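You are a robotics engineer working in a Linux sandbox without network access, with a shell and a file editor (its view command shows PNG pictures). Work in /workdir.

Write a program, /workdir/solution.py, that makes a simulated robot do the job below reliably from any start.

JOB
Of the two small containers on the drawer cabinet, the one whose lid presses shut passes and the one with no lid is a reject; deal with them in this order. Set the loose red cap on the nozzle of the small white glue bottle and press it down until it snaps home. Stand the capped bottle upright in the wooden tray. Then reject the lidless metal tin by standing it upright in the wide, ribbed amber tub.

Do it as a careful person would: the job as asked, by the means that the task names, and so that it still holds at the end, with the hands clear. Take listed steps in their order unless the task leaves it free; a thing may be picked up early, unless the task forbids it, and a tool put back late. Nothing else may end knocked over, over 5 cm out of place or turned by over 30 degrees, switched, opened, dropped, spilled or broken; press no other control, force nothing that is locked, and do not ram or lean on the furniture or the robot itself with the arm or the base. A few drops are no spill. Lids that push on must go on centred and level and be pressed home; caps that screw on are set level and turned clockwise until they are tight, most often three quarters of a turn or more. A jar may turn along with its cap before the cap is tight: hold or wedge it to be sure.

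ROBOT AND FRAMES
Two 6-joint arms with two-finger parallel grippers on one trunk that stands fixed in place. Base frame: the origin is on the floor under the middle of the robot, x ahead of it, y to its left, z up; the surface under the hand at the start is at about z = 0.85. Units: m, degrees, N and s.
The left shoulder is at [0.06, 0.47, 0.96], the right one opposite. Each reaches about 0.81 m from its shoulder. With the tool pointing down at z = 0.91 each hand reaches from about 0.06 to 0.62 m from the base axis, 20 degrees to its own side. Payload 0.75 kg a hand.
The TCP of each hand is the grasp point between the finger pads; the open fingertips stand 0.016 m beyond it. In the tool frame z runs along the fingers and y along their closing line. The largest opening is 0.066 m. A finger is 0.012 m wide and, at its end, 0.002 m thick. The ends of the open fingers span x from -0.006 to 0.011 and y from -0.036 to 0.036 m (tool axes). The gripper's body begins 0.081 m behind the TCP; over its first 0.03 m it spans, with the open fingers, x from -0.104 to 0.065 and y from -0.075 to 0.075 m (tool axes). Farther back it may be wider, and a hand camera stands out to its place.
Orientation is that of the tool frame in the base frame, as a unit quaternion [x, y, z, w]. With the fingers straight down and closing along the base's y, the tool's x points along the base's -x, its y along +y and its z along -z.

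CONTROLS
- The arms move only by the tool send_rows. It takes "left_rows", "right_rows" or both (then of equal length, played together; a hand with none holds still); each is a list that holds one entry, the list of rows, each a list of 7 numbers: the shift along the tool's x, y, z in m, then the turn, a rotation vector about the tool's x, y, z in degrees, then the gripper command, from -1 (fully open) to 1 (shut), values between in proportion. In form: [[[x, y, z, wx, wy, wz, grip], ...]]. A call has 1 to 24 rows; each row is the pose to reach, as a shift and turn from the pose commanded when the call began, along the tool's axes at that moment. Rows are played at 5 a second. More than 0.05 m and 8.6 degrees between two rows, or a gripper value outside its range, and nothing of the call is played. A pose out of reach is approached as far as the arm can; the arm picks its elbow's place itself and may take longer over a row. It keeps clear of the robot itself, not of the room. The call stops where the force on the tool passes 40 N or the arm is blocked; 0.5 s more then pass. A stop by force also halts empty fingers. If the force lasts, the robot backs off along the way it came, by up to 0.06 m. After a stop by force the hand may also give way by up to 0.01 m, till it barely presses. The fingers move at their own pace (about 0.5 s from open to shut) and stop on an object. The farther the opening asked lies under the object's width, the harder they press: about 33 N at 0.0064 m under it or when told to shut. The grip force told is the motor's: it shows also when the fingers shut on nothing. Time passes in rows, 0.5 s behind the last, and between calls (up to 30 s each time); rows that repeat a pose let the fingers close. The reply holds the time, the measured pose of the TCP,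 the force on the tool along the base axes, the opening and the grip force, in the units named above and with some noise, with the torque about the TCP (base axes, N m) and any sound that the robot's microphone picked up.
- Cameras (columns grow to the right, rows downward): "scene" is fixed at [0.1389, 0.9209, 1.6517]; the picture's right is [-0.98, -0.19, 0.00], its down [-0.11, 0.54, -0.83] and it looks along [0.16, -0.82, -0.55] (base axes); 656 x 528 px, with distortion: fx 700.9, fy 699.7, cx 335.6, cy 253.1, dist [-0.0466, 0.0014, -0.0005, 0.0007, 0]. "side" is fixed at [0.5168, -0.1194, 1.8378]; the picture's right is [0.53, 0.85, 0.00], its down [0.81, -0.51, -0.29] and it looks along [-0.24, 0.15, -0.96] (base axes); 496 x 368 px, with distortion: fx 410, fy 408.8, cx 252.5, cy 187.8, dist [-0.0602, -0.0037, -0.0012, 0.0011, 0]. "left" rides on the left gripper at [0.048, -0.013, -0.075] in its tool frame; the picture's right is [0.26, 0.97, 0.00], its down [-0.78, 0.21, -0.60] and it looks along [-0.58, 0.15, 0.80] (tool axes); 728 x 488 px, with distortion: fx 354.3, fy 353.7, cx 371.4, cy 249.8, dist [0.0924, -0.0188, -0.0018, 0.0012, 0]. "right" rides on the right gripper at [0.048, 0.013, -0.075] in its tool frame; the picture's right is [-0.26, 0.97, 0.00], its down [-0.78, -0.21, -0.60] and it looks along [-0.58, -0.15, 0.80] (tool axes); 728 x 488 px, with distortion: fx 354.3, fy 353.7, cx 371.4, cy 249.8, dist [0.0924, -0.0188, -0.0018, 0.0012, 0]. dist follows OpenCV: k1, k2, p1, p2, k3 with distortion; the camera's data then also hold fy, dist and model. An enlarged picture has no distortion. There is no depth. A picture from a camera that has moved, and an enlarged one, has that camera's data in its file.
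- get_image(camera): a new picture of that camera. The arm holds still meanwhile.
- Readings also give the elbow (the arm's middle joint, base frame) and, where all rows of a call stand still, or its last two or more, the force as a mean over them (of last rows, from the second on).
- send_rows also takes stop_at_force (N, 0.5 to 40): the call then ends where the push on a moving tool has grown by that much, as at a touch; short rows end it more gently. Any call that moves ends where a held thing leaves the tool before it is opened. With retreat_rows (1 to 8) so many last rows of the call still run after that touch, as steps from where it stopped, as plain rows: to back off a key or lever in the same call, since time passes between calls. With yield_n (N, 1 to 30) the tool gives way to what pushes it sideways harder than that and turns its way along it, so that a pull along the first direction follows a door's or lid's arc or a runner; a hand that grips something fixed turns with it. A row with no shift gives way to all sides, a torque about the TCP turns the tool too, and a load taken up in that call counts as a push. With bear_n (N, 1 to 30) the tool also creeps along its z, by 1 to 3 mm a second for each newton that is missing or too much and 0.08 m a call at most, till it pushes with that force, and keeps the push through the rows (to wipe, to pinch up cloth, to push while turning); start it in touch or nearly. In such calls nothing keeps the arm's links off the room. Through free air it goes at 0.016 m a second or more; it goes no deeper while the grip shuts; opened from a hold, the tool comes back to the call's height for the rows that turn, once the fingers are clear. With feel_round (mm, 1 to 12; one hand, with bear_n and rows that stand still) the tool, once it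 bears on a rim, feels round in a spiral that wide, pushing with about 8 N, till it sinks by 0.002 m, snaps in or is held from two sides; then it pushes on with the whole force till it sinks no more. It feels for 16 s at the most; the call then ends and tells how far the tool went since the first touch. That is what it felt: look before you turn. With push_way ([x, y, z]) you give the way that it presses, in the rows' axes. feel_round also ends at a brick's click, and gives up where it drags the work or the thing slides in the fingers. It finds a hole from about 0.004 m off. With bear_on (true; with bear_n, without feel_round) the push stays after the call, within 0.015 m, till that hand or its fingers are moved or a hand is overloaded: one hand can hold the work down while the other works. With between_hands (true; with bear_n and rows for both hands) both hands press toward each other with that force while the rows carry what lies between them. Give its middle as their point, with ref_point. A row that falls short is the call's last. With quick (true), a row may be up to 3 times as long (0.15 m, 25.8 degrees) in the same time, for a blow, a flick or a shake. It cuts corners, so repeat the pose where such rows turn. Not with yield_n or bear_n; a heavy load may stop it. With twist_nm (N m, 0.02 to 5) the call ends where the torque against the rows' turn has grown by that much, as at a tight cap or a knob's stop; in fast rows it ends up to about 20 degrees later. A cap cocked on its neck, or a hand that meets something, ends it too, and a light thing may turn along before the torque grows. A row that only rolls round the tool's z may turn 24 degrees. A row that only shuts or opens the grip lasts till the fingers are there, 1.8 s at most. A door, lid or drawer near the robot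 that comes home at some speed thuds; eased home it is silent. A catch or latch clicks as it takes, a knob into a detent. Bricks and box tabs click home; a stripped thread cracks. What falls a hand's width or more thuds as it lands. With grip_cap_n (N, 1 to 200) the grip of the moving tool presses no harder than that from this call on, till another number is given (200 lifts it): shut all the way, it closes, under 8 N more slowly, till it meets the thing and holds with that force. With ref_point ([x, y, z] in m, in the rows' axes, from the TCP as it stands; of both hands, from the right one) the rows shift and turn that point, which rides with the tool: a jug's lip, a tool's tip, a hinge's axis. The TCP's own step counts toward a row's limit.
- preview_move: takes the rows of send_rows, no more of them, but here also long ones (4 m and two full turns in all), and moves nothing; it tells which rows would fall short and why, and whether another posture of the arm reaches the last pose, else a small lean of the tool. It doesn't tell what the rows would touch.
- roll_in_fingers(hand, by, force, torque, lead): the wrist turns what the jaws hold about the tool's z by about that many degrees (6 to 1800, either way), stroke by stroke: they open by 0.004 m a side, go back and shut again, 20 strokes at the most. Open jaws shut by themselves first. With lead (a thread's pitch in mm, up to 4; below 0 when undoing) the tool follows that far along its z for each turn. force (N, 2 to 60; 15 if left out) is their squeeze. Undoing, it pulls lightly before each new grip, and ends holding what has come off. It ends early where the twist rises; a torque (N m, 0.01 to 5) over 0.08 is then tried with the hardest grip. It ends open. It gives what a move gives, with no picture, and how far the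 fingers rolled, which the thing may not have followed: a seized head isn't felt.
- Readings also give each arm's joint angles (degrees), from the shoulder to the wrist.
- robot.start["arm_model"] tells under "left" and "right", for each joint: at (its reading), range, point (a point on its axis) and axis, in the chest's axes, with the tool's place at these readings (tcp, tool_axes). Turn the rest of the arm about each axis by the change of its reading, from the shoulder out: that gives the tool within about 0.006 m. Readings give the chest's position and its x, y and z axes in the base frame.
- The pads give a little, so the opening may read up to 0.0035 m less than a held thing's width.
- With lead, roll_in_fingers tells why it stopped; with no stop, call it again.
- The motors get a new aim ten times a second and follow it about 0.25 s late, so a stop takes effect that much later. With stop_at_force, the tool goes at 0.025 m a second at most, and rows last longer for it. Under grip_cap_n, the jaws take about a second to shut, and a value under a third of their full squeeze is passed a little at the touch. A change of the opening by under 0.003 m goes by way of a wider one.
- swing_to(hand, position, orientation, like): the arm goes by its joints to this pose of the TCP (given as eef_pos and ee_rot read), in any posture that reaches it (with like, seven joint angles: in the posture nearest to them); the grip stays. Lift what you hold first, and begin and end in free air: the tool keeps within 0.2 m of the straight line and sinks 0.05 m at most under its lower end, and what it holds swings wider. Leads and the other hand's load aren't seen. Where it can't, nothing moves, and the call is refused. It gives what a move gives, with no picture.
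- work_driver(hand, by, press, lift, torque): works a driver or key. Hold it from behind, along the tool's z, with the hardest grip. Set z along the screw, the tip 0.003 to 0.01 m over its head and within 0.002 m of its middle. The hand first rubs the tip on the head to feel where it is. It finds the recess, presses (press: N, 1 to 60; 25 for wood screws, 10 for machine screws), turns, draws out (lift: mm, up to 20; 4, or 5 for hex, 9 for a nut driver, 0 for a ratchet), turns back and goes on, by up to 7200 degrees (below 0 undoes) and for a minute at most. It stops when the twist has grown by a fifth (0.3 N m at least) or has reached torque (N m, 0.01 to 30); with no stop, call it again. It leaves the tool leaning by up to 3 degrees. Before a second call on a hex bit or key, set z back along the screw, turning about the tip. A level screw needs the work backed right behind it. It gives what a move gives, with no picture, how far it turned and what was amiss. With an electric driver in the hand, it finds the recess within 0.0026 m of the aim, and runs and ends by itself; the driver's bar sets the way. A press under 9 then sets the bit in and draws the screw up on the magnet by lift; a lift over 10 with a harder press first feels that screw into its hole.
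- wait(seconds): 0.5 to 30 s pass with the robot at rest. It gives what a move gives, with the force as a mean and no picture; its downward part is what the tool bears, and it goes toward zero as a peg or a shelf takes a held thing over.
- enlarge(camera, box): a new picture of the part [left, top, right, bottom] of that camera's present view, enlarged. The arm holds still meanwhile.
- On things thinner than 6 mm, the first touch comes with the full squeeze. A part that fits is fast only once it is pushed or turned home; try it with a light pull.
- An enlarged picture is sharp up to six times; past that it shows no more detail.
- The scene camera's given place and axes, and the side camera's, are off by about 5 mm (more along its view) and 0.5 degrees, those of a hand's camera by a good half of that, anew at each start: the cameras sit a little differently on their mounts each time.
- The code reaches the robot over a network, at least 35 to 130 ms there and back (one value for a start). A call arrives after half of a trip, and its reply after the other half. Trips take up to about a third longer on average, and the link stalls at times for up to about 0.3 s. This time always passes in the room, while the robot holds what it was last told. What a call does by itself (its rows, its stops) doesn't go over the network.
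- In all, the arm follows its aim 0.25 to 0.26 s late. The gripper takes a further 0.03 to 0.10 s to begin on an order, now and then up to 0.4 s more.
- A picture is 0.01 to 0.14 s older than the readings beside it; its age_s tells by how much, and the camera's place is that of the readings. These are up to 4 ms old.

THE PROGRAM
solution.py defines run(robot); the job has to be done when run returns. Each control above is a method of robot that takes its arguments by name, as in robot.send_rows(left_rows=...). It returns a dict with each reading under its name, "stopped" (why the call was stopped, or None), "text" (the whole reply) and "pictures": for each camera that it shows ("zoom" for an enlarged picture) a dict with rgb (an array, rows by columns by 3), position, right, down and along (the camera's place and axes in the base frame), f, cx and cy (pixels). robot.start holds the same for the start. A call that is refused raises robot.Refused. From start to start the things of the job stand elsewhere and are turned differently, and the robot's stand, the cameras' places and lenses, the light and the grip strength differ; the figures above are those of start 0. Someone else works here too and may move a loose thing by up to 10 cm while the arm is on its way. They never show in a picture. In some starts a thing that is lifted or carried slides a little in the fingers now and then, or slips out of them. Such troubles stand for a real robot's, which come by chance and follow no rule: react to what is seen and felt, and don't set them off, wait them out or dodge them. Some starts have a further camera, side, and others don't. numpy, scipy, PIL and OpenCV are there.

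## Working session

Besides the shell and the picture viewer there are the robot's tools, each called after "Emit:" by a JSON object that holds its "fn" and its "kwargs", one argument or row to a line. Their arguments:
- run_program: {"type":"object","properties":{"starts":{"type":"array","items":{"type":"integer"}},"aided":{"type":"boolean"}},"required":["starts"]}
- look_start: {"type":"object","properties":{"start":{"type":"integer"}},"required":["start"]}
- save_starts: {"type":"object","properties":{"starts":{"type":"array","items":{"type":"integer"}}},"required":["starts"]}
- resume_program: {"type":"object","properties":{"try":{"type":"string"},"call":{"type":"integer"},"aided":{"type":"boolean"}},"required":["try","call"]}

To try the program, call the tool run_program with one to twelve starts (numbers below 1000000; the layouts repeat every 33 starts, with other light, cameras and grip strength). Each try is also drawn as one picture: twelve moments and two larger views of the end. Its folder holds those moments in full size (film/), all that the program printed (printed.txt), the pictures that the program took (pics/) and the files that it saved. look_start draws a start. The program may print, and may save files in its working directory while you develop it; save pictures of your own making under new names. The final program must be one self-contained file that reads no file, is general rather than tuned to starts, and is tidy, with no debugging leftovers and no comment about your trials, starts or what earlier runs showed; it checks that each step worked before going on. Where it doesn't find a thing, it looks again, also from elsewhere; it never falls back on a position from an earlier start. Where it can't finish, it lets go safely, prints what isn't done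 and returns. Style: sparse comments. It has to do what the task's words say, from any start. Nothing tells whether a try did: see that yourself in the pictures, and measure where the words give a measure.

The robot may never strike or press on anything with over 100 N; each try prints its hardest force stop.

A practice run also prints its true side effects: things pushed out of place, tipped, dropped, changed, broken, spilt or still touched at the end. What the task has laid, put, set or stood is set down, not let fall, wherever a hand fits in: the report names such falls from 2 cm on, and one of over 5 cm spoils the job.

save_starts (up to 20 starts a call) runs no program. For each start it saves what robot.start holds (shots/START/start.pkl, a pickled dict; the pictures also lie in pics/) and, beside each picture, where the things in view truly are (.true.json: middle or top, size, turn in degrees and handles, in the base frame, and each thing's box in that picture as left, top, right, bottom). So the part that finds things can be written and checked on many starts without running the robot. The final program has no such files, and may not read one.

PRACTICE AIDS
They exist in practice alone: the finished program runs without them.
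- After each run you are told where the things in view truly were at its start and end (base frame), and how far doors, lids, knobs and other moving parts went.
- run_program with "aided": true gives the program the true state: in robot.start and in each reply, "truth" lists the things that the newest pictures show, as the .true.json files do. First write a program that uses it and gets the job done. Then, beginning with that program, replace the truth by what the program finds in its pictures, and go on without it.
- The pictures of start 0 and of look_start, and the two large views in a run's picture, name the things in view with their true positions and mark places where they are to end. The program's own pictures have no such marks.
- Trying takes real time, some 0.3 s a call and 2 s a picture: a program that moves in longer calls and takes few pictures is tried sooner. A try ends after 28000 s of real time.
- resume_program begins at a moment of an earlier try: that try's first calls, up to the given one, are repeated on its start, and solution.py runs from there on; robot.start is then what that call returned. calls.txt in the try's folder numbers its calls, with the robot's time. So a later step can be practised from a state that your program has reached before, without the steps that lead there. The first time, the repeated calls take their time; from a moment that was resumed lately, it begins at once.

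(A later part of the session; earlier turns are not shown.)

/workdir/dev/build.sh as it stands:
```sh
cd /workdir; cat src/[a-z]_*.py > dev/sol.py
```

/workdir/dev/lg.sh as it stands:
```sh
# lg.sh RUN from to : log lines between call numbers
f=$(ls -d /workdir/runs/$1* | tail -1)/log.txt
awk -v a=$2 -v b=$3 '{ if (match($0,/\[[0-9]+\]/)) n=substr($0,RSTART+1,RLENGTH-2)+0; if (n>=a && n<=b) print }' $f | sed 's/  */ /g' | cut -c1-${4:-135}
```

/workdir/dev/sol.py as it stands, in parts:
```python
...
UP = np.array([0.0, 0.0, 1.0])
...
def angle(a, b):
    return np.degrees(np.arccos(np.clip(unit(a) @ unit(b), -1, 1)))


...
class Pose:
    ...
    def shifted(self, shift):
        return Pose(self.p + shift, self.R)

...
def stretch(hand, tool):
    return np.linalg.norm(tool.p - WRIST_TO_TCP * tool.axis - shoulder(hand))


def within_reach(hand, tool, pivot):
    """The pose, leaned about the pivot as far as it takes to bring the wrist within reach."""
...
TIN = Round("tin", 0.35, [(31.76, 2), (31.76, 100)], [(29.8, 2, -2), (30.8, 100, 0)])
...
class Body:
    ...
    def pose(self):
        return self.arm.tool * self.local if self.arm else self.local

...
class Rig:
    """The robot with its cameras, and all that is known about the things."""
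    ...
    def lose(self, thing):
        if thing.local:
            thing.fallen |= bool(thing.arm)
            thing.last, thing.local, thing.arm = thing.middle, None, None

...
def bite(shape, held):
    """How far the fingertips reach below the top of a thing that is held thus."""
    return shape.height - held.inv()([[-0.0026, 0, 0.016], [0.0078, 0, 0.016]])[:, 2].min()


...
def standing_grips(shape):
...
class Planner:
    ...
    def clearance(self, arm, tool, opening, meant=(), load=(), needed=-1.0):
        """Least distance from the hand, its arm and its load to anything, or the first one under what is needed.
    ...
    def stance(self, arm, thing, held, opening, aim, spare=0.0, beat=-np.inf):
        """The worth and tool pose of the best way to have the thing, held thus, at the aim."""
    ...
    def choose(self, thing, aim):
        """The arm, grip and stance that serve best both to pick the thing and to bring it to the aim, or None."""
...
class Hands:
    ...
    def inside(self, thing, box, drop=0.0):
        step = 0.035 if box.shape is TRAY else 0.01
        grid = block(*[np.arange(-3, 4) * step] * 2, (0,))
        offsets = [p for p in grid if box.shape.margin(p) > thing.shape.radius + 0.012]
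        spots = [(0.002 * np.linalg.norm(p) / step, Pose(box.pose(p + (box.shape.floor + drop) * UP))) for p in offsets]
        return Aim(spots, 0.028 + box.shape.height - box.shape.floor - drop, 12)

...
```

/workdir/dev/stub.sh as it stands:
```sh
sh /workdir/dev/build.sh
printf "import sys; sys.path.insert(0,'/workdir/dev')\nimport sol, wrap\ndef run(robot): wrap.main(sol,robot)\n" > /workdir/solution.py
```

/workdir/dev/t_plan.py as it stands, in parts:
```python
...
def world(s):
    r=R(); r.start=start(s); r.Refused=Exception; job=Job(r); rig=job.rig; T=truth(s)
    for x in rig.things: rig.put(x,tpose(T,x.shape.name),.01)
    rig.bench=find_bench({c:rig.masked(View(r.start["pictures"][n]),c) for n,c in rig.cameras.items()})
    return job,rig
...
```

```bash
cd /workdir/dev; cat > t_plan2.py <<'E'
import sys; a=sys.argv[1:]; sys.argv=['x','0.579']
from t_plan import *
for s in map(int,a):
    job,rig=world(s); notes=[]; sol.Rig.note=lambda s,*a: notes.append(a)
    rig.lose(rig.cap); rig.lose(rig.bottle)
    t0=time.process_time(); aim=job.hands.inside(rig.tin,rig.tub); c=job.plan.choose(rig.tin,aim); dt=time.process_time()-t0
    if not c: print(s,'NONE'); continue
    arm,grip,tool=c; w,st=job.plan.stance(arm,rig.tin,grip.held,grip.width+.016,aim)
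    print(f'{s:2d} {notes[-1][2]*1e3:5.1f} {arm.hand[0]} w{grip.width*1e3:.0f} bite{bite(TIN,grip.held)*1e3:.0f} t{notes[-1][4]:.0f} str {stretch(arm.hand,tool):.3f} {stretch(arm.hand,st):.3f} lean {angle((st*grip.held).axis,UP):.0f} clr {job.plan.clearance(arm,tool,.066,[rig.tin])*1e3:.0f} {job.plan.clearance(arm,st,grip.width+.016,[rig.tin])*1e3:.0f} {dt:.1f}s')
E
python t_plan2.py $(seq 0 32)
```

```text
 0  11.1 l w64 bite25 t25 str 0.366 0.561 lean 0 clr 38 15 1.6s
 1   2.6 l w64 bite25 t40 str 0.346 0.565 lean 0 clr 37 5 1.6s
 2  13.2 l w64 bite25 t25 str 0.417 0.536 lean 0 clr 38 15 2.0s
 3  13.9 l w64 bite25 t25 str 0.357 0.526 lean 0 clr 38 15 1.6s
 4   7.7 l w64 bite25 t30 str 0.400 0.567 lean 0 clr 38 11 2.0s
 5  10.9 l w64 bite25 t25 str 0.389 0.563 lean 0 clr 38 15 2.0s
 6   3.1 l w64 bite25 t40 str 0.321 0.555 lean 0 clr 30 5 1.9s
 7 -30.1 l w64 bite13 t50 str 0.401 0.562 lean 0 clr 43 2 1.4s
 8  12.3 l w64 bite25 t25 str 0.410 0.547 lean 0 clr 38 15 1.9s
 9  13.6 l w64 bite25 t25 str 0.360 0.530 lean 0 clr 38 15 1.6s
10   5.2 l w64 bite25 t35 str 0.399 0.564 lean 0 clr 38 8 2.0s
11  -8.4 l w64 bite13 t50 str 0.337 0.566 lean 0 clr 43 7 2.5s
12   2.9 l w64 bite25 t40 str 0.314 0.557 lean 0 clr 37 5 3.1s
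13  13.1 l w64 bite25 t25 str 0.369 0.538 lean 0 clr 38 15 2.0s
14  14.8 l w64 bite25 t20 str 0.382 0.535 lean 0 clr 39 17 1.8s
15   8.7 l w64 bite25 t30 str 0.334 0.558 lean 0 clr 38 11 1.8s
16  -1.4 l w64 bite19 t45 str 0.334 0.556 lean 0 clr 40 6 1.7s
17 -30.3 l w64 bite13 t50 str 0.383 0.563 lean 0 clr 43 2 1.6s
18 -11.9 l w64 bite13 t50 str 0.367 0.569 lean 0 clr 43 7 1.6s
19   5.5 l w64 bite25 t35 str 0.331 0.561 lean 0 clr 38 8 1.6s
20   9.2 l w64 bite32 t25 str 0.383 0.566 lean 0 clr 33 10 1.6s
21  14.0 l w64 bite25 t25 str 0.398 0.525 lean 0 clr 38 15 2.1s
22   2.9 r w64 bite25 t40 str 0.506 0.561 lean 0 clr 37 5 2.8s
23   3.5 l w64 bite25 t40 str 0.368 0.553 lean 0 clr 37 5 1.8s
24  -2.3 l w64 bite19 t45 str 0.326 0.564 lean 0 clr 35 6 1.9s
25  14.2 l w64 bite25 t25 str 0.329 0.524 lean 0 clr 38 15 1.6s
26   5.4 l w64 bite25 t35 str 0.352 0.564 lean 0 clr 38 8 2.5s
27  15.1 l w64 bite25 t20 str 0.397 0.529 lean 0 clr 39 17 1.8s
28  -2.2 l w64 bite19 t45 str 0.344 0.565 lean 0 clr 40 6 2.0s
29  11.0 l w64 bite25 t25 str 0.402 0.562 lean 0 clr 38 15 2.9s
30  16.8 l w64 bite25 t15 str 0.376 0.519 lean 0 clr 40 19 1.4s
31  -8.0 l w64 bite13 t50 str 0.343 0.562 lean 0 clr 43 7 2.9s
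32   5.4 l w64 bite25 t35 str 0.396 0.562 lean 0 clr 38 8 1.9s
```

```bash
cd /workdir/dev; cat > t_plan3.py <<'E'
import sys; a=sys.argv[1:]; sys.argv=['x','0.579']
from t_plan import *
allg=sol.standing_grips(TIN)
for s in map(int,a):
  for name,f in (('pinch',lambda g:g.width<.03),('b13',lambda g:g.width>.03 and bite(TIN,g.held)<.014),('b19',lambda g:g.width>.03 and .014<bite(TIN,g.held)<.02),('b25',lambda g:g.width>.03 and .02<bite(TIN,g.held)<.026)):
    sol.standing_grips=lambda shape:[g for g in allg if f(g)]
    job,rig=world(s); notes=[]; sol.Rig.note=lambda s,*a: notes.append(a)
    rig.lose(rig.cap); rig.lose(rig.bottle)
    t0=time.process_time(); aim=job.hands.inside(rig.tin,rig.tub); c=job.plan.choose(rig.tin,aim); dt=time.process_time()-t0
    if not c: print(s,name,'NONE'); continue
    arm,grip,tool=c; w,st=job.plan.stance(arm,rig.tin,grip.held,grip.width+.016,aim)
    up=within_reach(arm.hand,st.shifted(aim.rise*UP),(st*grip.held).p+aim.rise*UP)
    print(f'{s:2d} {name} {notes[-1][2]*1e3:5.1f} {arm.hand[0]} bite{bite(TIN,grip.held)*1e3:.0f} t{notes[-1][4]:.0f} str {stretch(arm.hand,st):.3f} lean {angle((st*grip.held).axis,UP):.0f} {angle((up*grip.held).axis,UP):.0f} clr {job.plan.clearance(arm,st,grip.width+.016,[rig.tin])*1e3:.0f} off {np.linalg.norm(((st*grip.held).p-rig.tub.pose.p)[:2])*1e3:.0f}')
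E
python t_plan3.py 7 17 11 18 31 16
```

```text
 7 pinch -33.3 l bite12 t50 str 0.568 lean 0 7 clr 7 off 30
 7 b13 -30.1 l bite13 t50 str 0.562 lean 0 6 clr 2 off 22
7 b19 NONE
7 b25 NONE
17 pinch -33.9 l bite12 t50 str 0.568 lean 0 7 clr 7 off 30
17 b13 -30.3 l bite13 t50 str 0.563 lean 0 6 clr 2 off 22
17 b19 NONE
17 b25 NONE
11 pinch -25.9 l bite14 t45 str 0.567 lean 0 7 clr 8 off 30
11 b13  -8.4 l bite13 t50 str 0.566 lean 0 7 clr 7 off 0
11 b19 -23.4 l bite19 t45 str 0.579 lean 1 10 clr 5 off 1
11 b25 NONE
18 pinch -27.8 l bite14 t45 str 0.568 lean 0 7 clr 8 off 30
18 b13 -11.9 l bite13 t50 str 0.569 lean 0 7 clr 7 off 0
18 b19 -26.8 l bite19 t40 str 0.578 lean 0 9 clr 3 off 22
18 b25 NONE
31 pinch -23.1 l bite14 t45 str 0.565 lean 0 7 clr 10 off 30
31 b13  -8.0 l bite13 t50 str 0.562 lean 0 6 clr 7 off 0
31 b19 -16.8 l bite19 t45 str 0.572 lean 0 8 clr 1 off 10
31 b25 NONE
16 pinch -16.8 l bite17 t40 str 0.567 lean 0 8 clr 13 off 22
16 b13  -3.5 l bite13 t45 str 0.557 lean 0 5 clr 11 off 0
16 b19  -1.4 l bite19 t45 str 0.556 lean 0 5 clr 6 off 0
16 b25  -3.4 l bite25 t40 str 0.562 lean 0 6 clr 2 off 10
```

```bash
cd /workdir; sh dev/stub.sh
```

```text
(no output)
```

Emit:
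{"fn": "run_program", "kwargs": {
  "starts": [205,215,209,216,229,214,222,226,220,199,204,210],
  "aided": true
}}

```text
start 205: the program ran to its end; ended at 462 s after 239 calls; force stops 0; side effects: swab tin tipped; picture: runs/047_start205/film.png
truly, at the start (base frame, m): labelled thin-glue bottle middle [0.487, -0.097, 0.902], turned 87.0 degrees; wooden tray top [0.535, -0.24, 0.858], turned 88.0 degrees; swab tin middle [0.445, 0.098, 0.9], turned 129.0 degrees; wax tub top [0.673, 0.077, 0.862], turned -131.0 degrees; nozzle cap middle [0.415, 0.0, 0.862], turned 90.0 degrees; wooden tray middle [0.535, -0.24, 0.875], turned 90.0 degrees; lid middle [0.48, 0.42, 1.033], turned -100.0 degrees; wood-glue bottle middle [0.48, 0.42, 0.944], turned -100.0 degrees; amber glue tub middle [0.673, 0.077, 0.907], turned -131.0 degrees
truly, at the end (base frame, m): labelled thin-glue bottle middle [0.536, -0.239, 0.91], turned 77.0 degrees; wooden tray top [0.535, -0.24, 0.858], turned 88.0 degrees; swab tin middle [0.655, 0.087, 0.912], turned 66.0 degrees; wax tub top [0.673, 0.077, 0.862], turned -131.0 degrees; lid middle [0.48, 0.42, 1.033], turned -100.0 degrees; wood-glue bottle middle [0.48, 0.42, 0.944], turned -100.0 degrees; nozzle cap middle [0.536, -0.239, 0.953], turned 74.0 degrees
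truly, parts that move: top abrasives cabinet drawer slides from 0 (shut) to 385 (open) mm: 0 at the start, 0 to 0 on the way, 0 at the end
[54] SOUND snap
[93] STOPPED stopped in row 14 (left hand): the held thing left the tool; the commanded pose is now the measured one
[94] Trouble: stopped in row 14 (left hand): the held thing left the tool; the commanded pose is now the measured one
[137] Trouble: there is no way to set the tin down

start 215: the program ran to its end; ended at 190 s after 107 calls; force stops 0; side effects: none; picture: runs/047_start215/film.png
truly, at the start (base frame, m): labelled thin-glue bottle middle [0.446, -0.074, 0.902], turned -108.0 degrees; wooden tray top [0.532, -0.24, 0.858], turned 88.0 degrees; swab tin middle [0.439, 0.117, 0.9], turned -141.0 degrees; wax tub top [0.644, 0.035, 0.862], turned 140.0 degrees; nozzle cap middle [0.412, 0.0, 0.862], turned 90.0 degrees; wooden tray middle [0.532, -0.24, 0.875], turned 90.0 degrees; lid middle [0.48, 0.42, 1.033], turned -100.0 degrees; wood-glue bottle middle [0.48, 0.42, 0.944], turned -100.0 degrees; amber glue tub middle [0.644, 0.035, 0.907], turned 140.0 degrees; top abrasives cabinet drawer middle [0.471, -0.08, 0.719], slid to 0.0 (shut 0.0, open 0.385)
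truly, at the end (base frame, m): labelled thin-glue bottle middle [0.535, -0.24, 0.91], turned -128.0 degrees; wooden tray top [0.532, -0.24, 0.858], turned 88.0 degrees; swab tin middle [0.635, 0.043, 0.912], turned -146.0 degrees; wax tub top [0.644, 0.035, 0.862], turned 140.0 degrees; lid middle [0.48, 0.42, 1.033], turned -100.0 degrees; nozzle cap middle [0.535, -0.24, 0.953], turned 30.0 degrees; wood-glue bottle middle [0.48, 0.42, 0.944], turned -100.0 degrees; wooden tray middle [0.532, -0.24, 0.875], turned 90.0 degrees
truly, parts that move: top abrasives cabinet drawer slides from 0 (shut) to 385 (open) mm: 0 at the start, 0 to 0 on the way, 0 at the end; second abrasives cabinet drawer slides from 0 (shut) to 385 (open) mm: 0 at the start, 0 to 0 on the way, 0 at the end
[49] SOUND snap

start 209: the program ran to its end; ended at 187 s after 104 calls; force stops 0; side effects: none; picture: runs/047_start209/film.png
truly, at the start (base frame, m): labelled thin-glue bottle middle [0.438, 0.088, 0.902], turned 109.0 degrees; wooden tray top [0.48, -0.218, 0.858], turned 88.0 degrees; swab tin middle [0.357, 0.118, 0.9], turned 142.0 degrees; wax tub top [0.603, 0.011, 0.862], turned 98.0 degrees; nozzle cap middle [0.36, 0.022, 0.862], turned 90.0 degrees; lid middle [0.48, 0.37, 1.033], turned -100.0 degrees; wooden tray middle [0.48, -0.218, 0.875], turned 90.0 degrees; wood-glue bottle middle [0.48, 0.37, 0.944], turned -100.0 degrees; amber glue tub middle [0.603, 0.011, 0.907], turned 98.0 degrees; top abrasives cabinet drawer middle [0.471, -0.13, 0.719], slid to 0.0 (shut 0.0, open 0.385)
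truly, at the end (base frame, m): labelled thin-glue bottle middle [0.481, -0.215, 0.91], turned 79.0 degrees; wooden tray top [0.48, -0.218, 0.858], turned 88.0 degrees; swab tin middle [0.606, 0.01, 0.912], turned 132.0 degrees; wax tub top [0.603, 0.011, 0.862], turned 98.0 degrees; lid middle [0.48, 0.37, 1.033], turned -100.0 degrees; nozzle cap middle [0.481, -0.215, 0.953], turned 59.0 degrees; wood-glue bottle middle [0.48, 0.37, 0.944], turned -100.0 degrees; wooden tray middle [0.48, -0.218, 0.875], turned 90.0 degrees
truly, parts that move: top abrasives cabinet drawer slides from 0 (shut) to 385 (open) mm: 0 at the start, 0 to 0 on the way, 0 at the end; second abrasives cabinet drawer slides from 0 (shut) to 385 (open) mm: 0 at the start, 0 to 0 on the way, 0 at the end
[47] SOUND snap

start 216: the program ran to its end; ended at 503 s after 249 calls; force stops 0; side effects: none; picture: runs/047_start216/film.png
truly, at the start (base frame, m): labelled thin-glue bottle middle [0.432, -0.124, 0.902], turned 8.0 degrees; wooden tray top [0.56, -0.29, 0.858], turned 88.0 degrees; swab tin middle [0.407, 0.113, 0.9], turned -125.0 degrees; wax tub top [0.65, 0.069, 0.862], turned -77.0 degrees; nozzle cap middle [0.44, -0.05, 0.862], turned 90.0 degrees; lid middle [0.48, 0.37, 1.033], turned -100.0 degrees; wood-glue bottle middle [0.48, 0.37, 0.944], turned -100.0 degrees; wooden tray middle [0.56, -0.29, 0.875], turned 90.0 degrees; amber glue tub middle [0.65, 0.069, 0.907], turned -77.0 degrees
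truly, at the end (base frame, m): labelled thin-glue bottle middle [0.562, -0.292, 0.91], turned -13.0 degrees; wooden tray top [0.56, -0.29, 0.858], turned 88.0 degrees; swab tin middle [0.639, 0.072, 0.912], turned -115.0 degrees; wax tub top [0.648, 0.068, 0.862], turned -77.0 degrees; lid middle [0.48, 0.37, 1.033], turned -100.0 degrees; wood-glue bottle middle [0.48, 0.37, 0.944], turned -100.0 degrees; nozzle cap middle [0.562, -0.292, 0.953], turned 49.0 degrees
truly, parts that move: top abrasives cabinet drawer slides from 0 (shut) to 385 (open) mm: 0 at the start, 0 to 0 on the way, 0 at the end; second abrasives cabinet drawer slides from 0 (shut) to 385 (open) mm: 0 at the start, 0 to 0 on the way, 0 at the end
[40] SOUND snap
[79] STOPPED stopped in row 12 (left hand): the held thing left the tool; the commanded pose is now the measured one
[80] Trouble: stopped in row 12 (left hand): the held thing left the tool; the commanded pose is now the measured one
[108] Trouble: there is no room at the tin
[166] STOPPED stopped in row 11 (left hand): the held thing left the tool; the commanded pose is now the measured one
[167] Trouble: stopped in row 11 (left hand): the held thing left the tool; the commanded pose is now the measured one

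start 229: the program ran to its end; ended at 180 s after 104 calls; force stops 0; side effects: none; picture: runs/047_start229/film.png
truly, at the start (base frame, m): labelled thin-glue bottle middle [0.382, -0.071, 0.902], turned 120.0 degrees; wooden tray top [0.476, -0.24, 0.858], turned 88.0 degrees; swab tin middle [0.357, 0.109, 0.9], turned -95.0 degrees; wax tub top [0.594, 0.008, 0.862], turned -85.0 degrees; nozzle cap middle [0.356, 0.0, 0.862], turned 90.0 degrees; wooden tray middle [0.476, -0.24, 0.875], turned 90.0 degrees; amber glue tub middle [0.594, 0.008, 0.907], turned -85.0 degrees; lid middle [0.53, 0.42, 1.033], turned -100.0 degrees
truly, at the end (base frame, m): labelled thin-glue bottle middle [0.479, -0.238, 0.91], turned 100.0 degrees; wooden tray top [0.476, -0.24, 0.858], turned 88.0 degrees; swab tin middle [0.597, 0.007, 0.912], turned -67.0 degrees; wax tub top [0.594, 0.008, 0.862], turned -85.0 degrees; nozzle cap middle [0.479, -0.238, 0.953], turned 30.0 degrees; wooden tray middle [0.476, -0.24, 0.875], turned 90.0 degrees; lid middle [0.53, 0.42, 1.033], turned -100.0 degrees
truly, parts that move: top abrasives cabinet drawer slides from 0 (shut) to 385 (open) mm: 0 at the start, 0 to 0 on the way, 0 at the end; second abrasives cabinet drawer slides from 0 (shut) to 385 (open) mm: 0 at the start, 0 to 0 on the way, 0 at the end
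[49] SOUND snap

start 214: the program ran to its end; ended at 188 s after 100 calls; force stops 0; side effects: none; picture: runs/047_start214/film.png
truly, at the start (base frame, m): labelled thin-glue bottle middle [0.422, -0.07, 0.902], turned 24.0 degrees; wooden tray top [0.592, -0.19, 0.858], turned 88.0 degrees; swab tin middle [0.4, 0.172, 0.9], turned 4.0 degrees; wax tub top [0.668, 0.154, 0.862], turned 141.0 degrees; nozzle cap middle [0.472, 0.05, 0.862], turned 90.0 degrees; wooden tray middle [0.592, -0.19, 0.875], turned 90.0 degrees; lid middle [0.53, 0.47, 1.033], turned -100.0 degrees
truly, at the end (base frame, m): labelled thin-glue bottle middle [0.593, -0.188, 0.91], turned 3.0 degrees; wooden tray top [0.592, -0.19, 0.858], turned 88.0 degrees; swab tin middle [0.669, 0.151, 0.912], turned 3.0 degrees; wax tub top [0.668, 0.154, 0.862], turned 141.0 degrees; lid middle [0.53, 0.47, 1.033], turned -100.0 degrees
truly, parts that move: top abrasives cabinet drawer slides from 0 (shut) to 385 (open) mm: 0 at the start, 0 to 0 on the way, 0 at the end; second abrasives cabinet drawer slides from 0 (shut) to 385 (open) mm: 0 at the start, 0 to 0 on the way, 0 at the end
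[42] SOUND snap

start 222: the program ran to its end; ended at 198 s after 105 calls; force stops 0; side effects: none; picture: runs/047_start222/film.png
truly, at the start (base frame, m): labelled thin-glue bottle middle [0.453, -0.096, 0.902], turned -9.0 degrees; wooden tray top [0.572, -0.19, 0.858], turned 88.0 degrees; swab tin middle [0.421, 0.219, 0.9], turned 35.0 degrees; wax tub top [0.675, 0.148, 0.862], turned 36.0 degrees; nozzle cap middle [0.452, 0.05, 0.862], turned 90.0 degrees; wooden tray middle [0.572, -0.19, 0.875], turned 90.0 degrees; lid middle [0.48, 0.47, 1.033], turned -100.0 degrees; top abrasives cabinet drawer middle [0.471, -0.03, 0.719], slid to 0.0 (shut 0.0, open 0.385)
truly, at the end (base frame, m): labelled thin-glue bottle middle [0.574, -0.19, 0.91], turned -20.0 degrees; wooden tray top [0.572, -0.19, 0.858], turned 88.0 degrees; swab tin middle [0.675, 0.146, 0.912], turned 24.0 degrees; wax tub top [0.675, 0.148, 0.862], turned 36.0 degrees; lid middle [0.48, 0.47, 1.033], turned -100.0 degrees; wood-glue bottle middle [0.48, 0.47, 0.944], turned -100.0 degrees
truly, parts that move: top abrasives cabinet drawer slides from 0 (shut) to 385 (open) mm: 0 at the start, 0 to 0 on the way, 0 at the end; second abrasives cabinet drawer slides from 0 (shut) to 385 (open) mm: 0 at the start, 0 to 0 on the way, 0 at the end; third abrasives cabinet drawer slides from 0 (shut) to 385 (open) mm: 0 at the start, 0 to 0 on the way, 0 at the end
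[46] SOUND snap

start 226: the program ran to its end; ended at 189 s after 101 calls; force stops 0; side effects: none; picture: runs/047_start226/film.png
truly, at the start (base frame, m): labelled thin-glue bottle middle [0.49, 0.047, 0.902], turned -163.0 degrees; wooden tray top [0.571, -0.14, 0.858], turned 88.0 degrees; swab tin middle [0.406, 0.164, 0.9], turned -178.0 degrees; wax tub top [0.675, 0.146, 0.862], turned 1.0 degrees; nozzle cap middle [0.451, 0.1, 0.862], turned 90.0 degrees; lid middle [0.48, 0.52, 1.033], turned -100.0 degrees; wooden tray middle [0.571, -0.14, 0.875], turned 90.0 degrees; wood-glue bottle middle [0.48, 0.52, 0.944], turned -100.0 degrees; amber glue tub middle [0.675, 0.146, 0.907], turned 1.0 degrees; top abrasives cabinet drawer middle [0.471, 0.02, 0.719], slid to 0.0 (shut 0.0, open 0.385)
truly, at the end (base frame, m): labelled thin-glue bottle middle [0.573, -0.138, 0.91], turned 177.0 degrees; wooden tray top [0.571, -0.14, 0.858], turned 88.0 degrees; swab tin middle [0.675, 0.142, 0.912], turned -180.0 degrees; wax tub top [0.675, 0.146, 0.862], turned 1.0 degrees
truly, parts that move: top abrasives cabinet drawer slides from 0 (shut) to 385 (open) mm: 0 at the start, 0 to 0 on the way, 0 at the end; second abrasives cabinet drawer slides from 0 (shut) to 385 (open) mm: 0 at the start, 0 to 0 on the way, 0 at the end
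[42] SOUND snap

start 220: the program ran to its end; ended at 203 s after 117 calls; force stops 0; side effects: none; picture: runs/047_start220/film.png
truly, at the start (base frame, m): labelled thin-glue bottle middle [0.365, -0.181, 0.902], turned -105.0 degrees; wooden tray top [0.524, -0.34, 0.858], turned 88.0 degrees; swab tin middle [0.348, 0.081, 0.9], turned 92.0 degrees; wax tub top [0.565, -0.022, 0.862], turned -96.0 degrees; lid middle [0.48, 0.32, 1.033], turned -100.0 degrees; wood-glue bottle middle [0.48, 0.32, 0.944], turned -100.0 degrees; hand brush middle [0.38, 0.65, 0.889], turned 95.0 degrees; nozzle cap middle [0.404, -0.1, 0.862], turned 90.0 degrees; clean swab middle [0.591, 0.466, 0.854], turned 90.0 degrees; wooden tray middle [0.524, -0.34, 0.875], turned 90.0 degrees; clean swab middle [0.6, 0.501, 0.854], turned 90.0 degrees; amber glue tub middle [0.565, -0.022, 0.907], turned -96.0 degrees; top abrasives cabinet drawer middle [0.471, -0.18, 0.719], slid to 0.0 (shut 0.0, open 0.385); dustpan middle [0.62, 0.72, 0.882], turned 90.0 degrees
truly, at the end (base frame, m): labelled thin-glue bottle middle [0.525, -0.34, 0.91], turned -125.0 degrees; wooden tray top [0.524, -0.34, 0.858], turned 88.0 degrees; swab tin middle [0.567, -0.021, 0.912], turned 66.0 degrees; wax tub top [0.565, -0.022, 0.862], turned -96.0 degrees; lid middle [0.48, 0.32, 1.033], turned -100.0 degrees; wood-glue bottle middle [0.48, 0.32, 0.944], turned -100.0 degrees; nozzle cap middle [0.525, -0.34, 0.953], turned 71.0 degrees; wooden tray middle [0.524, -0.34, 0.875], turned 90.0 degrees
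truly, parts that move: top abrasives cabinet drawer slides from 0 (shut) to 385 (open) mm: 0 at the start, 0 to 0 on the way, 0 at the end; second abrasives cabinet drawer slides from 0 (shut) to 385 (open) mm: 0 at the start, 0 to 0 on the way, 0 at the end
[47] SOUND snap
[79] Trouble: the tin has been moved

start 199: the program ran to its end; ended at 228 s after 133 calls; force stops 0; side effects: none; picture: runs/047_start199/film.png
truly, at the start (base frame, m): labelled thin-glue bottle middle [0.346, 0.005, 0.902], turned 37.0 degrees; wooden tray top [0.534, -0.19, 0.858], turned 88.0 degrees; swab tin middle [0.413, 0.187, 0.9], turned -149.0 degrees; wax tub top [0.652, 0.137, 0.862], turned -167.0 degrees; nozzle cap middle [0.414, 0.05, 0.862], turned 90.0 degrees; wooden tray middle [0.534, -0.19, 0.875], turned 90.0 degrees; lid middle [0.48, 0.47, 1.033], turned -100.0 degrees; amber glue tub middle [0.652, 0.137, 0.907], turned -167.0 degrees; wood-glue bottle middle [0.48, 0.47, 0.944], turned -100.0 degrees
truly, at the end (base frame, m): labelled thin-glue bottle middle [0.534, -0.188, 0.91], turned 7.0 degrees; wooden tray top [0.534, -0.19, 0.858], turned 88.0 degrees; swab tin middle [0.653, 0.138, 0.912], turned -139.0 degrees; wax tub top [0.652, 0.137, 0.862], turned -167.0 degrees; lid middle [0.48, 0.47, 1.033], turned -100.0 degrees; nozzle cap middle [0.534, -0.188, 0.953], turned 81.0 degrees; wood-glue bottle middle [0.48, 0.47, 0.944], turned -100.0 degrees
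truly, parts that move: top abrasives cabinet drawer slides from 0 (shut) to 385 (open) mm: 0 at the start, 0 to 0 on the way, 0 at the end; second abrasives cabinet drawer slides from 0 (shut) to 385 (open) mm: 0 at the start, 0 to 0 on the way, 0 at the end
[46] SOUND snap

start 204: the program ran to its end; ended at 268 s after 140 calls; force stops 0; side effects: none; picture: runs/047_start204/film.png
truly, at the start (base frame, m): labelled thin-glue bottle middle [0.46, 0.107, 0.902], turned -11.0 degrees; wooden tray top [0.53, -0.119, 0.858], turned 88.0 degrees; swab tin middle [0.408, 0.227, 0.9], turned 104.0 degrees; wax tub top [0.623, 0.109, 0.862], turned 96.0 degrees; nozzle cap middle [0.41, 0.121, 0.862], turned 90.0 degrees; wooden tray middle [0.53, -0.119, 0.875], turned 90.0 degrees; lid middle [0.53, 0.47, 1.033], turned -100.0 degrees; amber glue tub middle [0.623, 0.109, 0.907], turned 96.0 degrees; wood-glue bottle middle [0.53, 0.47, 0.944], turned -100.0 degrees
truly, at the end (base frame, m): labelled thin-glue bottle middle [0.531, -0.117, 0.91], turned -30.0 degrees; wooden tray top [0.53, -0.119, 0.858], turned 88.0 degrees; swab tin middle [0.624, 0.108, 0.912], turned 116.0 degrees; wax tub top [0.623, 0.109, 0.862], turned 96.0 degrees; nozzle cap middle [0.531, -0.117, 0.953], turned 10.0 degrees
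truly, parts that move: top abrasives cabinet drawer slides from 0 (shut) to 385 (open) mm: 0 at the start, 0 to 0 on the way, 0 at the end; second abrasives cabinet drawer slides from 0 (shut) to 385 (open) mm: 0 at the start, 0 to 0 on the way, 0 at the end
[42] SOUND snap
[103] Trouble: the tin has been moved

start 210: the program ran to its end; ended at 178 s after 98 calls; force stops 0; side effects: none; picture: runs/047_start210/film.png
truly, at the start (base frame, m): labelled thin-glue bottle middle [0.324, -0.072, 0.902], turned -36.0 degrees; wooden tray top [0.524, -0.24, 0.858], turned 88.0 degrees; swab tin middle [0.303, 0.131, 0.9], turned 15.0 degrees; wax tub top [0.545, 0.007, 0.862], turned 179.0 degrees; nozzle cap middle [0.404, 0.0, 0.862], turned 90.0 degrees; wooden tray middle [0.524, -0.24, 0.875], turned 90.0 degrees; amber glue tub middle [0.545, 0.007, 0.907], turned 179.0 degrees; lid middle [0.48, 0.42, 1.033], turned -100.0 degrees; top abrasives cabinet drawer middle [0.471, -0.08, 0.719], slid to 0.0 (shut 0.0, open 0.385); wood-glue bottle middle [0.48, 0.42, 0.944], turned -100.0 degrees
truly, at the end (base frame, m): labelled thin-glue bottle middle [0.526, -0.24, 0.91], turned -66.0 degrees; wooden tray top [0.524, -0.24, 0.858], turned 88.0 degrees; swab tin middle [0.547, 0.006, 0.912], turned 25.0 degrees; wax tub top [0.545, 0.007, 0.862], turned 178.0 degrees; lid middle [0.48, 0.42, 1.033], turned -100.0 degrees; nozzle cap middle [0.526, -0.24, 0.953], turned 89.0 degrees; wood-glue bottle middle [0.48, 0.42, 0.944], turned -100.0 degrees; wooden tray middle [0.524, -0.24, 0.875], turned 90.0 degrees
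truly, parts that move: top abrasives cabinet drawer slides from 0 (shut) to 385 (open) mm: 0 at the start, 0 to 0 on the way, 0 at the end; second abrasives cabinet drawer slides from 0 (shut) to 385 (open) mm: 0 at the start, 0 to 0 on the way, 0 at the end
[44] SOUND snap
```

```bash
cd /workdir; sh dev/lg.sh 047_start205 76 240 120 | grep -v -E ' (tub|tray|bottle) s[01]' | sed 's/tub\[[^]]*\] //; s/tray\[[^]]*\] //; s/bottle\[[^]]*\]//' | head -170
```

```text
 [77] scene f3964 tin s0.94/0.72 c0.96 v1.00 miss [0.5 0.8 2.8] [ -0.1 0. -14.4] z0.5
 [79] left f354 tin s0.79/0.74 c1.00 v0.45 miss [ 0.7 -1.1 0.7] [-0.3 -0.6 -0. ] z0.9
 [80] left f484 tin s0.82/0.71 c1.00 v0.44 miss [-0. -0.1 -0. ] [-0.2 -0.6 0. ] z0.4
 [83] left f410 tin s0.83/0.66 c0.93 v0.56 miss [ 0.1 -0.1 -0.2] [-0.1 -0.4 0. ] z0.4
 [89] left f365 tin s0.85/0.61 c0.71 v0.56 miss [ 0.6 -0.2 -0.2] [-0.1 -0.3 0. ] z0.3
[90] grip 0.0627 0.0635
 [92] left f365 tin s0.84/0.58 c0.68 v0.51 miss [-0.3 -0.9 -0.2] [-0.1 -0.4 -0. ] z0.5
[92] bite 0.0134 0.013
[92] << pick tin None tin[2. 0.7 0.3] 
[92] >> set_down tin t=39
[93] STOPPED stopped in row 14 (left hand): the held thing left the tool; the commanded pose is now the measured one
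[94] Trouble: stopped in row 14 (left hand): the held thing left the tool; the commanded pose is now the measured one
[94] error Stopped
[94] >> recover t=40
[96] << recover None 
[96] >> locate tin t=40
 [97] scene f622 tin s0.77/0.69 c0.82 v1.00 at [468.5 131.4 905.7] [-0. -0. 1.]
 [98] scene f2895 tin s0.91/0.78 c0.82 v1.00 miss [-0.6 -0.9 2.9] [ 0.2 -0.1 2.4] z0.6
[98] >> inspect tin t=41
 [102] scene f3907 tin s0.91/0.70 c0.78 v1.00 miss [0.2 0.9 2.7] [-0.3 0.1 -6.1] z0.6
 [102] side f3044 tin s0.65/0.56 c0.94 v1.00 miss [-1.8 -4.4 6.9] [ 0.1 -0.3 -2.2] z1.1
 [102] left f827 tin s0.83/0.63 c0.71 v0.57 miss [-3.6 -0.4 0.5] [ -0.5 -0.2 -12.6] z0.7
 [102] scene f3907 tin s0.25/0.22 c0.43 v0.87 miss [ -4. -19.1 -15.2] [-86.7 17.1 -0. ] z43.1
 [102] side f3044 tin s0.21/0.18 c0.54 v0.93 miss [ 6.9 11.7 -12. ] [-74.2 47.6 -0. ] z23.7
 [102] left f827 tin s0.23/0.18 c0.26 v0.59 miss [ 16.5 -13.5 -12.9] [-51.9 -75. -0. ] z28.2
 [102] scene f3907 tin s0.90/0.66 c0.78 v1.00 miss [ 4.2 -0. 2.8] [-0.3 0.1 -3.7] z0.8
 [102] side f3044 tin s0.65/0.56 c0.94 v1.00 miss [-1.7 -4.3 7.1] [ 0.1 -0.3 -2.1] z1.0
[102] end [-0. 0. 1.] 0.6505 0.0158 827.0
[102] << inspect tin True tin[ 2.3 -0.4 -0. ] 
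[102] << locate tin True tin[ 2.3 -0.4 -0. ] 
[102] choose tin -inf
[102] choose tin -inf
[102] choose tin -inf
[102] >> stand_up tin t=54
[102] choose tin -inf
[102] >> shift tin t=55
[102] choose tin 0.0165 left 60.0 [ 40.1 15.9 108.4 5.6 25.9 -9.3]
[102] choose tin 0.0164 left 60.0 [ 43.3 19.1 103.4 1.8 27.5 -3.1]
[102] choose tin 0.0167 left 60.0 [ 43.1 12.4 113.8 2.3 23.8 -3.8]
[102] choose tin 0.0163 left 60.0 [ 37.4 19.6 102.6 8. 28.3 -13.7]
[102] choose tin 0.0189 right 50.0 [ 71.7 49.2 56.6 -44.4 81.8 -46.3]
[102] choose tin 0.0155 left 60.0 [46. 37.5 71.7 -0.8 40.8 1.5]
[102] choose tin 0.0014 right 120.0 [ 51.6 50.2 59.2 52.7 18.9 -60. ]
[102] >> pick tin t=57
 [107] right f354 tin s1.00/0.94 c0.99 v0.26 miss [-1.9 1.8 -0. ] [ -0.5 0.1 -14.3] z0.6
 [108] right f551 tin s0.92/0.83 c0.99 v0.27 miss [ 1.1 2.3 -1.3] [-0.2 -0.2 -2.1] z0.7
 [110] right f354 tin s0.99/0.89 c0.04 v0.54 miss [ 1. 0.4 -1.2] [-0.6 0. -0.6] z0.7
 [111] right f401 tin s0.97/0.90 c0.01 v0.54 miss [ 0.2 0.3 -0.2] [-0.4 0.1 1.2] z0.4
 [118] right f365 tin s0.93/0.67 c0.21 v0.63 miss [0.8 0.8 0. ] [ 0.1 -0.2 -1.6] z0.5
 [121] right f365 tin s0.95/0.79 c0.18 v0.63 miss [ 0.1 0.4 -0. ] [ 0.2 -0.1 0.1] z0.3
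 [123] right f365 tin s0.98/0.82 c0.20 v0.62 miss [0.1 0.3 0.2] [ 0.1 -0.1 0.1] z0.3
[124] grip 0.0622 0.0635
 [126] right f365 tin s0.98/0.80 c0.16 v0.60 miss [-0.1 0.6 -0.2] [ 0.2 -0.2 0.1] z0.7
[126] bite 0.051 0.0505
[126] << pick tin None tin[ 2.1 -0.1 -0. ] 
[126] >> set_down tin t=62
 [131] right f365 tin s0.45/0.05 c0.37 v0.62 miss [-0.4 0.5 -3.8] [-4.4 -2.9 0.5] z2.6
 [132] scene f3335 tin s0.88/0.57 c0.58 v0.50 miss [-38. 38.9 -6. ] [-6.1 -2.4 0.2] z9.9
 [133] right f354 tin s0.50/0.04 c0.34 v0.53 miss [-3.1 0.8 -1.5] [4.4 4.1 1.3] z1.5
 [135] right f365 tin s1.00/0.92 c0.52 v0.38 miss [-34.8 29.4 0.6] [ 8. -1.8 4.4] z6.7
 [136] scene f2850 tin s0.82/0.63 c0.49 v0.77 miss [-4.7 -1.8 -5.3] [-2.5 2.1 3.2] z0.7
 [137] right f354 tin s0.53/0.11 c0.37 v0.58 miss [ 2.8 -2.6 -4.1] [5. 0.2 2.5] z2.0
[137] Trouble: there is no way to set the tin down
[137] error Trouble
[137] >> recover t=67
 [139] right f365 tin s0.54/0.22 c0.36 v0.58 miss [ 2.7 -2.5 -4. ] [ 5.4 -0.5 2.4] z1.9
[140] << recover None tin[2.2 1.5 3.3] 
[140] >> put_aside tin t=68
[140] >> set_down tin t=68
 [146] right f365 tin s0.97/0.87 c0.66 v0.39 miss [44.9 3. -0.7] [ 0. -1.4 -0.9] z6.7
 [147] scene f2926 tin s0.94/0.72 c0.48 v0.47 miss [ 84.7 -23.3 27. ] [ 1.5 -4.2 -4.2] z5.8
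 [148] right f354 tin s0.81/0.05 c0.50 v0.35 miss [ 0.8 2.1 -3.7] [ 0. -2.9 0.4] z0.8
 [150] right f365 tin s0.67/0.01 c0.63 v0.41 miss [-0.2 0.6 -0.7] [-0.1 -0.6 -1.1] z0.6
 [151] right f354 tin s0.67/0.03 c0.58 v0.40 miss [-0.1 0.3 -0.4] [-4. -0.5 -0.3] z0.4
 [153] right f365 tin s0.68/0.05 c0.63 v0.39 miss [-0.4 0.2 -0.3] [ 0.6 -0.3 -0.2] z0.6
 [155] right f365 tin s0.69/0.04 c0.65 v0.41 miss [ 0.6 0.2 -0.2] [ 1.7 -0.2 -0.1] z0.4
[156] down 0.002 [-1.7 -1.3 -3.5]
[157] down 0.005 [ 0.1 -0. -3.6]
[158] down 0.009 [-0.1 0.5 -4. ]
[158] >> release tin t=76
[160] << release tin None tin[ 1.9 -0.6 0.8] 
[160] << set_down tin None tin[ 1.9 -0.6 0.8] 
[160] << put_aside tin None tin[ 1.9 -0.6 0.8] 
[160] choose tin -inf
[160] choose tin -inf
[160] choose tin -inf
[160] >> stand_up tin t=82
[160] choose tin 0.0012 left 90.0 [38.2 40.9 62.7 17.3 64.8 32.2]
[160] >> pick tin t=83
 [165] left f354 tin s0.89/0.60 c0.47 v0.64 miss [-3.8 5.2 11.2] [-0. -1.2 -1.5] z1.8
 [167] left f528 tin s0.84/0.61 c0.78 v0.65 miss [ 0.9 -0.2 2.8] [-0. -0. 0.1] z1.4
 [169] left f354 tin s0.78/0.55 c0.68 v0.63 miss [-0.5 -0.2 -0.6] [-0. -0.7 0.3] z0.6
 [170] left f386 tin s0.80/0.54 c0.75 v0.64 miss [ 0.1 -0.1 -0.8] [-0. -0.3 0.1] z0.2
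 [174] left f367 tin s0.83/0.71 c0.89 v0.68 miss [ 2.9 -2.5 -5.8] [ 0. 0.9 -0.4] z2.7
 [177] left f367 tin s0.85/0.73 c0.86 v0.66 miss [ 1. -0.9 -3.7] [ 0. 0.5 -0.2] z1.4
 [180] left f365 tin s0.86/0.73 c0.92 v0.55 miss [ 0.7 -1.3 -2.8] [ 0. 0.6 -0.4] z1.5
 [182] left f366 tin s0.88/0.74 c0.90 v0.54 miss [ 0.3 -0.3 -1.6] [ 0. 0.5 -0.3] z0.8
 [184] left f365 tin s0.86/0.71 c0.92 v0.53 miss [ 0.2 -0.5 -1.3] [ 0. 0.4 -0.2] z0.8
[185] grip 0.0633 0.0635
 [187] left f365 tin s0.93/0.79 c0.92 v0.50 miss [ 0.9 -0.4 -1.3] [ 0. 0.3 -0.1] z0.8
[187] bite 0.028 0.0272
[187] << pick tin None tin[0.5 2.8 1.1] 
[187] >> set_down tin t=89
 [192] left f366 tin s0.89/0.67 c0.18 v0.51 miss [1.8 1.2 0.3] [-0.1 0.1 0. ] z0.9
 [193] left f354 tin s0.89/0.63 c0.03 v0.51 miss [1.3 1. 0.3] [-0.1 0. 0. ] z0.7
 [195] left f366 tin s0.90/0.67 c0.09 v0.51 miss [1.1 0.8 0.3] [-0.1 0.1 0. ] z0.6
 [197] left f366 tin s0.89/0.66 c0.09 v0.51 miss [1. 0.7 0.3] [-0. 0. 0.] z0.5
[198] down 0.002 [ 0.1 -0.3 -0.6]
[199] down 0.005 [ 0.3 -0.7 -0.3]
[199] >> release tin t=90
[201] << release tin None tin[-1.8 2.2 0. ] 
[201] << set_down tin None tin[-1.8 2.2 0. ] 
[201] << stand_up tin None tin[-1.8 2.2 0. ] 
[201] choose tin -0.0311 left 50.0 [ 40.5 16.9 102.7 51.6 19. -62.8]
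[201] >> pick tin t=92
 [205] scene f3131 tin s0.81/0.69 c0.52 v0.65 miss [ 4.7 -2.2 -1.3] [ 1. -0. -9.3] z1.1
 [207] left f354 tin s0.79/0.74 c0.53 v0.40 miss [ 1.9 -2.5 -1.4] [-0.3 0.1 0. ] z0.7
 [208] left f507 tin s0.75/0.69 c0.62 v0.40 miss [ 1.4 -1.6 -1.8] [-0.3 -0. -0. ] z0.5
 [213] left f408 tin s0.86/0.72 c0.44 v0.57 miss [ 1.3 -1.8 -2.4] [-0.5 -0.7 -0. ] z1.0
 [215] left f365 tin s0.84/0.62 c0.35 v0.54 miss [ 0.8 -1.2 -1.3] [-0.4 -0.5 -0. ] z0.7
[216] grip 0.0626 0.0635
 [218] left f365 tin s0.87/0.64 c0.23 v0.50 miss [ 1.9 -1.8 0.2] [-0.5 -0.6 -0. ] z1.6
[218] bite 0.0119 0.013
[218] << pick tin None tin[2.3 1. 0.1] 
[218] >> set_down tin t=98
 [222] left f366 tin s0.87/0.67 c0.33 v0.50 miss [ 1.6 -0.6 -0.6] [-0.4 -1. 0. ] z0.9
 [223] left f354 tin s0.84/0.60 c0.22 v0.51 miss [ 1.2 -0.5 -0.5] [-0.3 -0.7 0. ] z0.7
 [226] left f367 tin s0.85/0.71 c0.27 v0.50 miss [ 0.9 -0.4 -0.5] [-0.1 -0.5 0. ] z0.5
 [228] left f367 tin s0.79/0.72 c0.74 v0.34 miss [ 0.9 -0.6 -0.5] [-0.7 -0.4 0. ] z0.6
[229] down 0.002 [ 1.2 0.4 -2.1]
[230] down 0.005 [ 1.6 -0.1 -2.3]
[230] >> release tin t=100
[232] << release tin None tin[2.7 0.6 0. ] 
[232] << set_down tin None tin[2.7 0.6 0. ] 
 [233] scene f3015 tin s0.79/0.72 c0.46 v0.59 miss [-1.7 1.4 3.6] [-0.3 -0.2 -1. ] z0.4
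 [238] scene f3790 tin s0.86/0.69 c0.57 v0.87 miss [-0.6 1.8 2.5] [1. 0.2 0. ] z1.4
```

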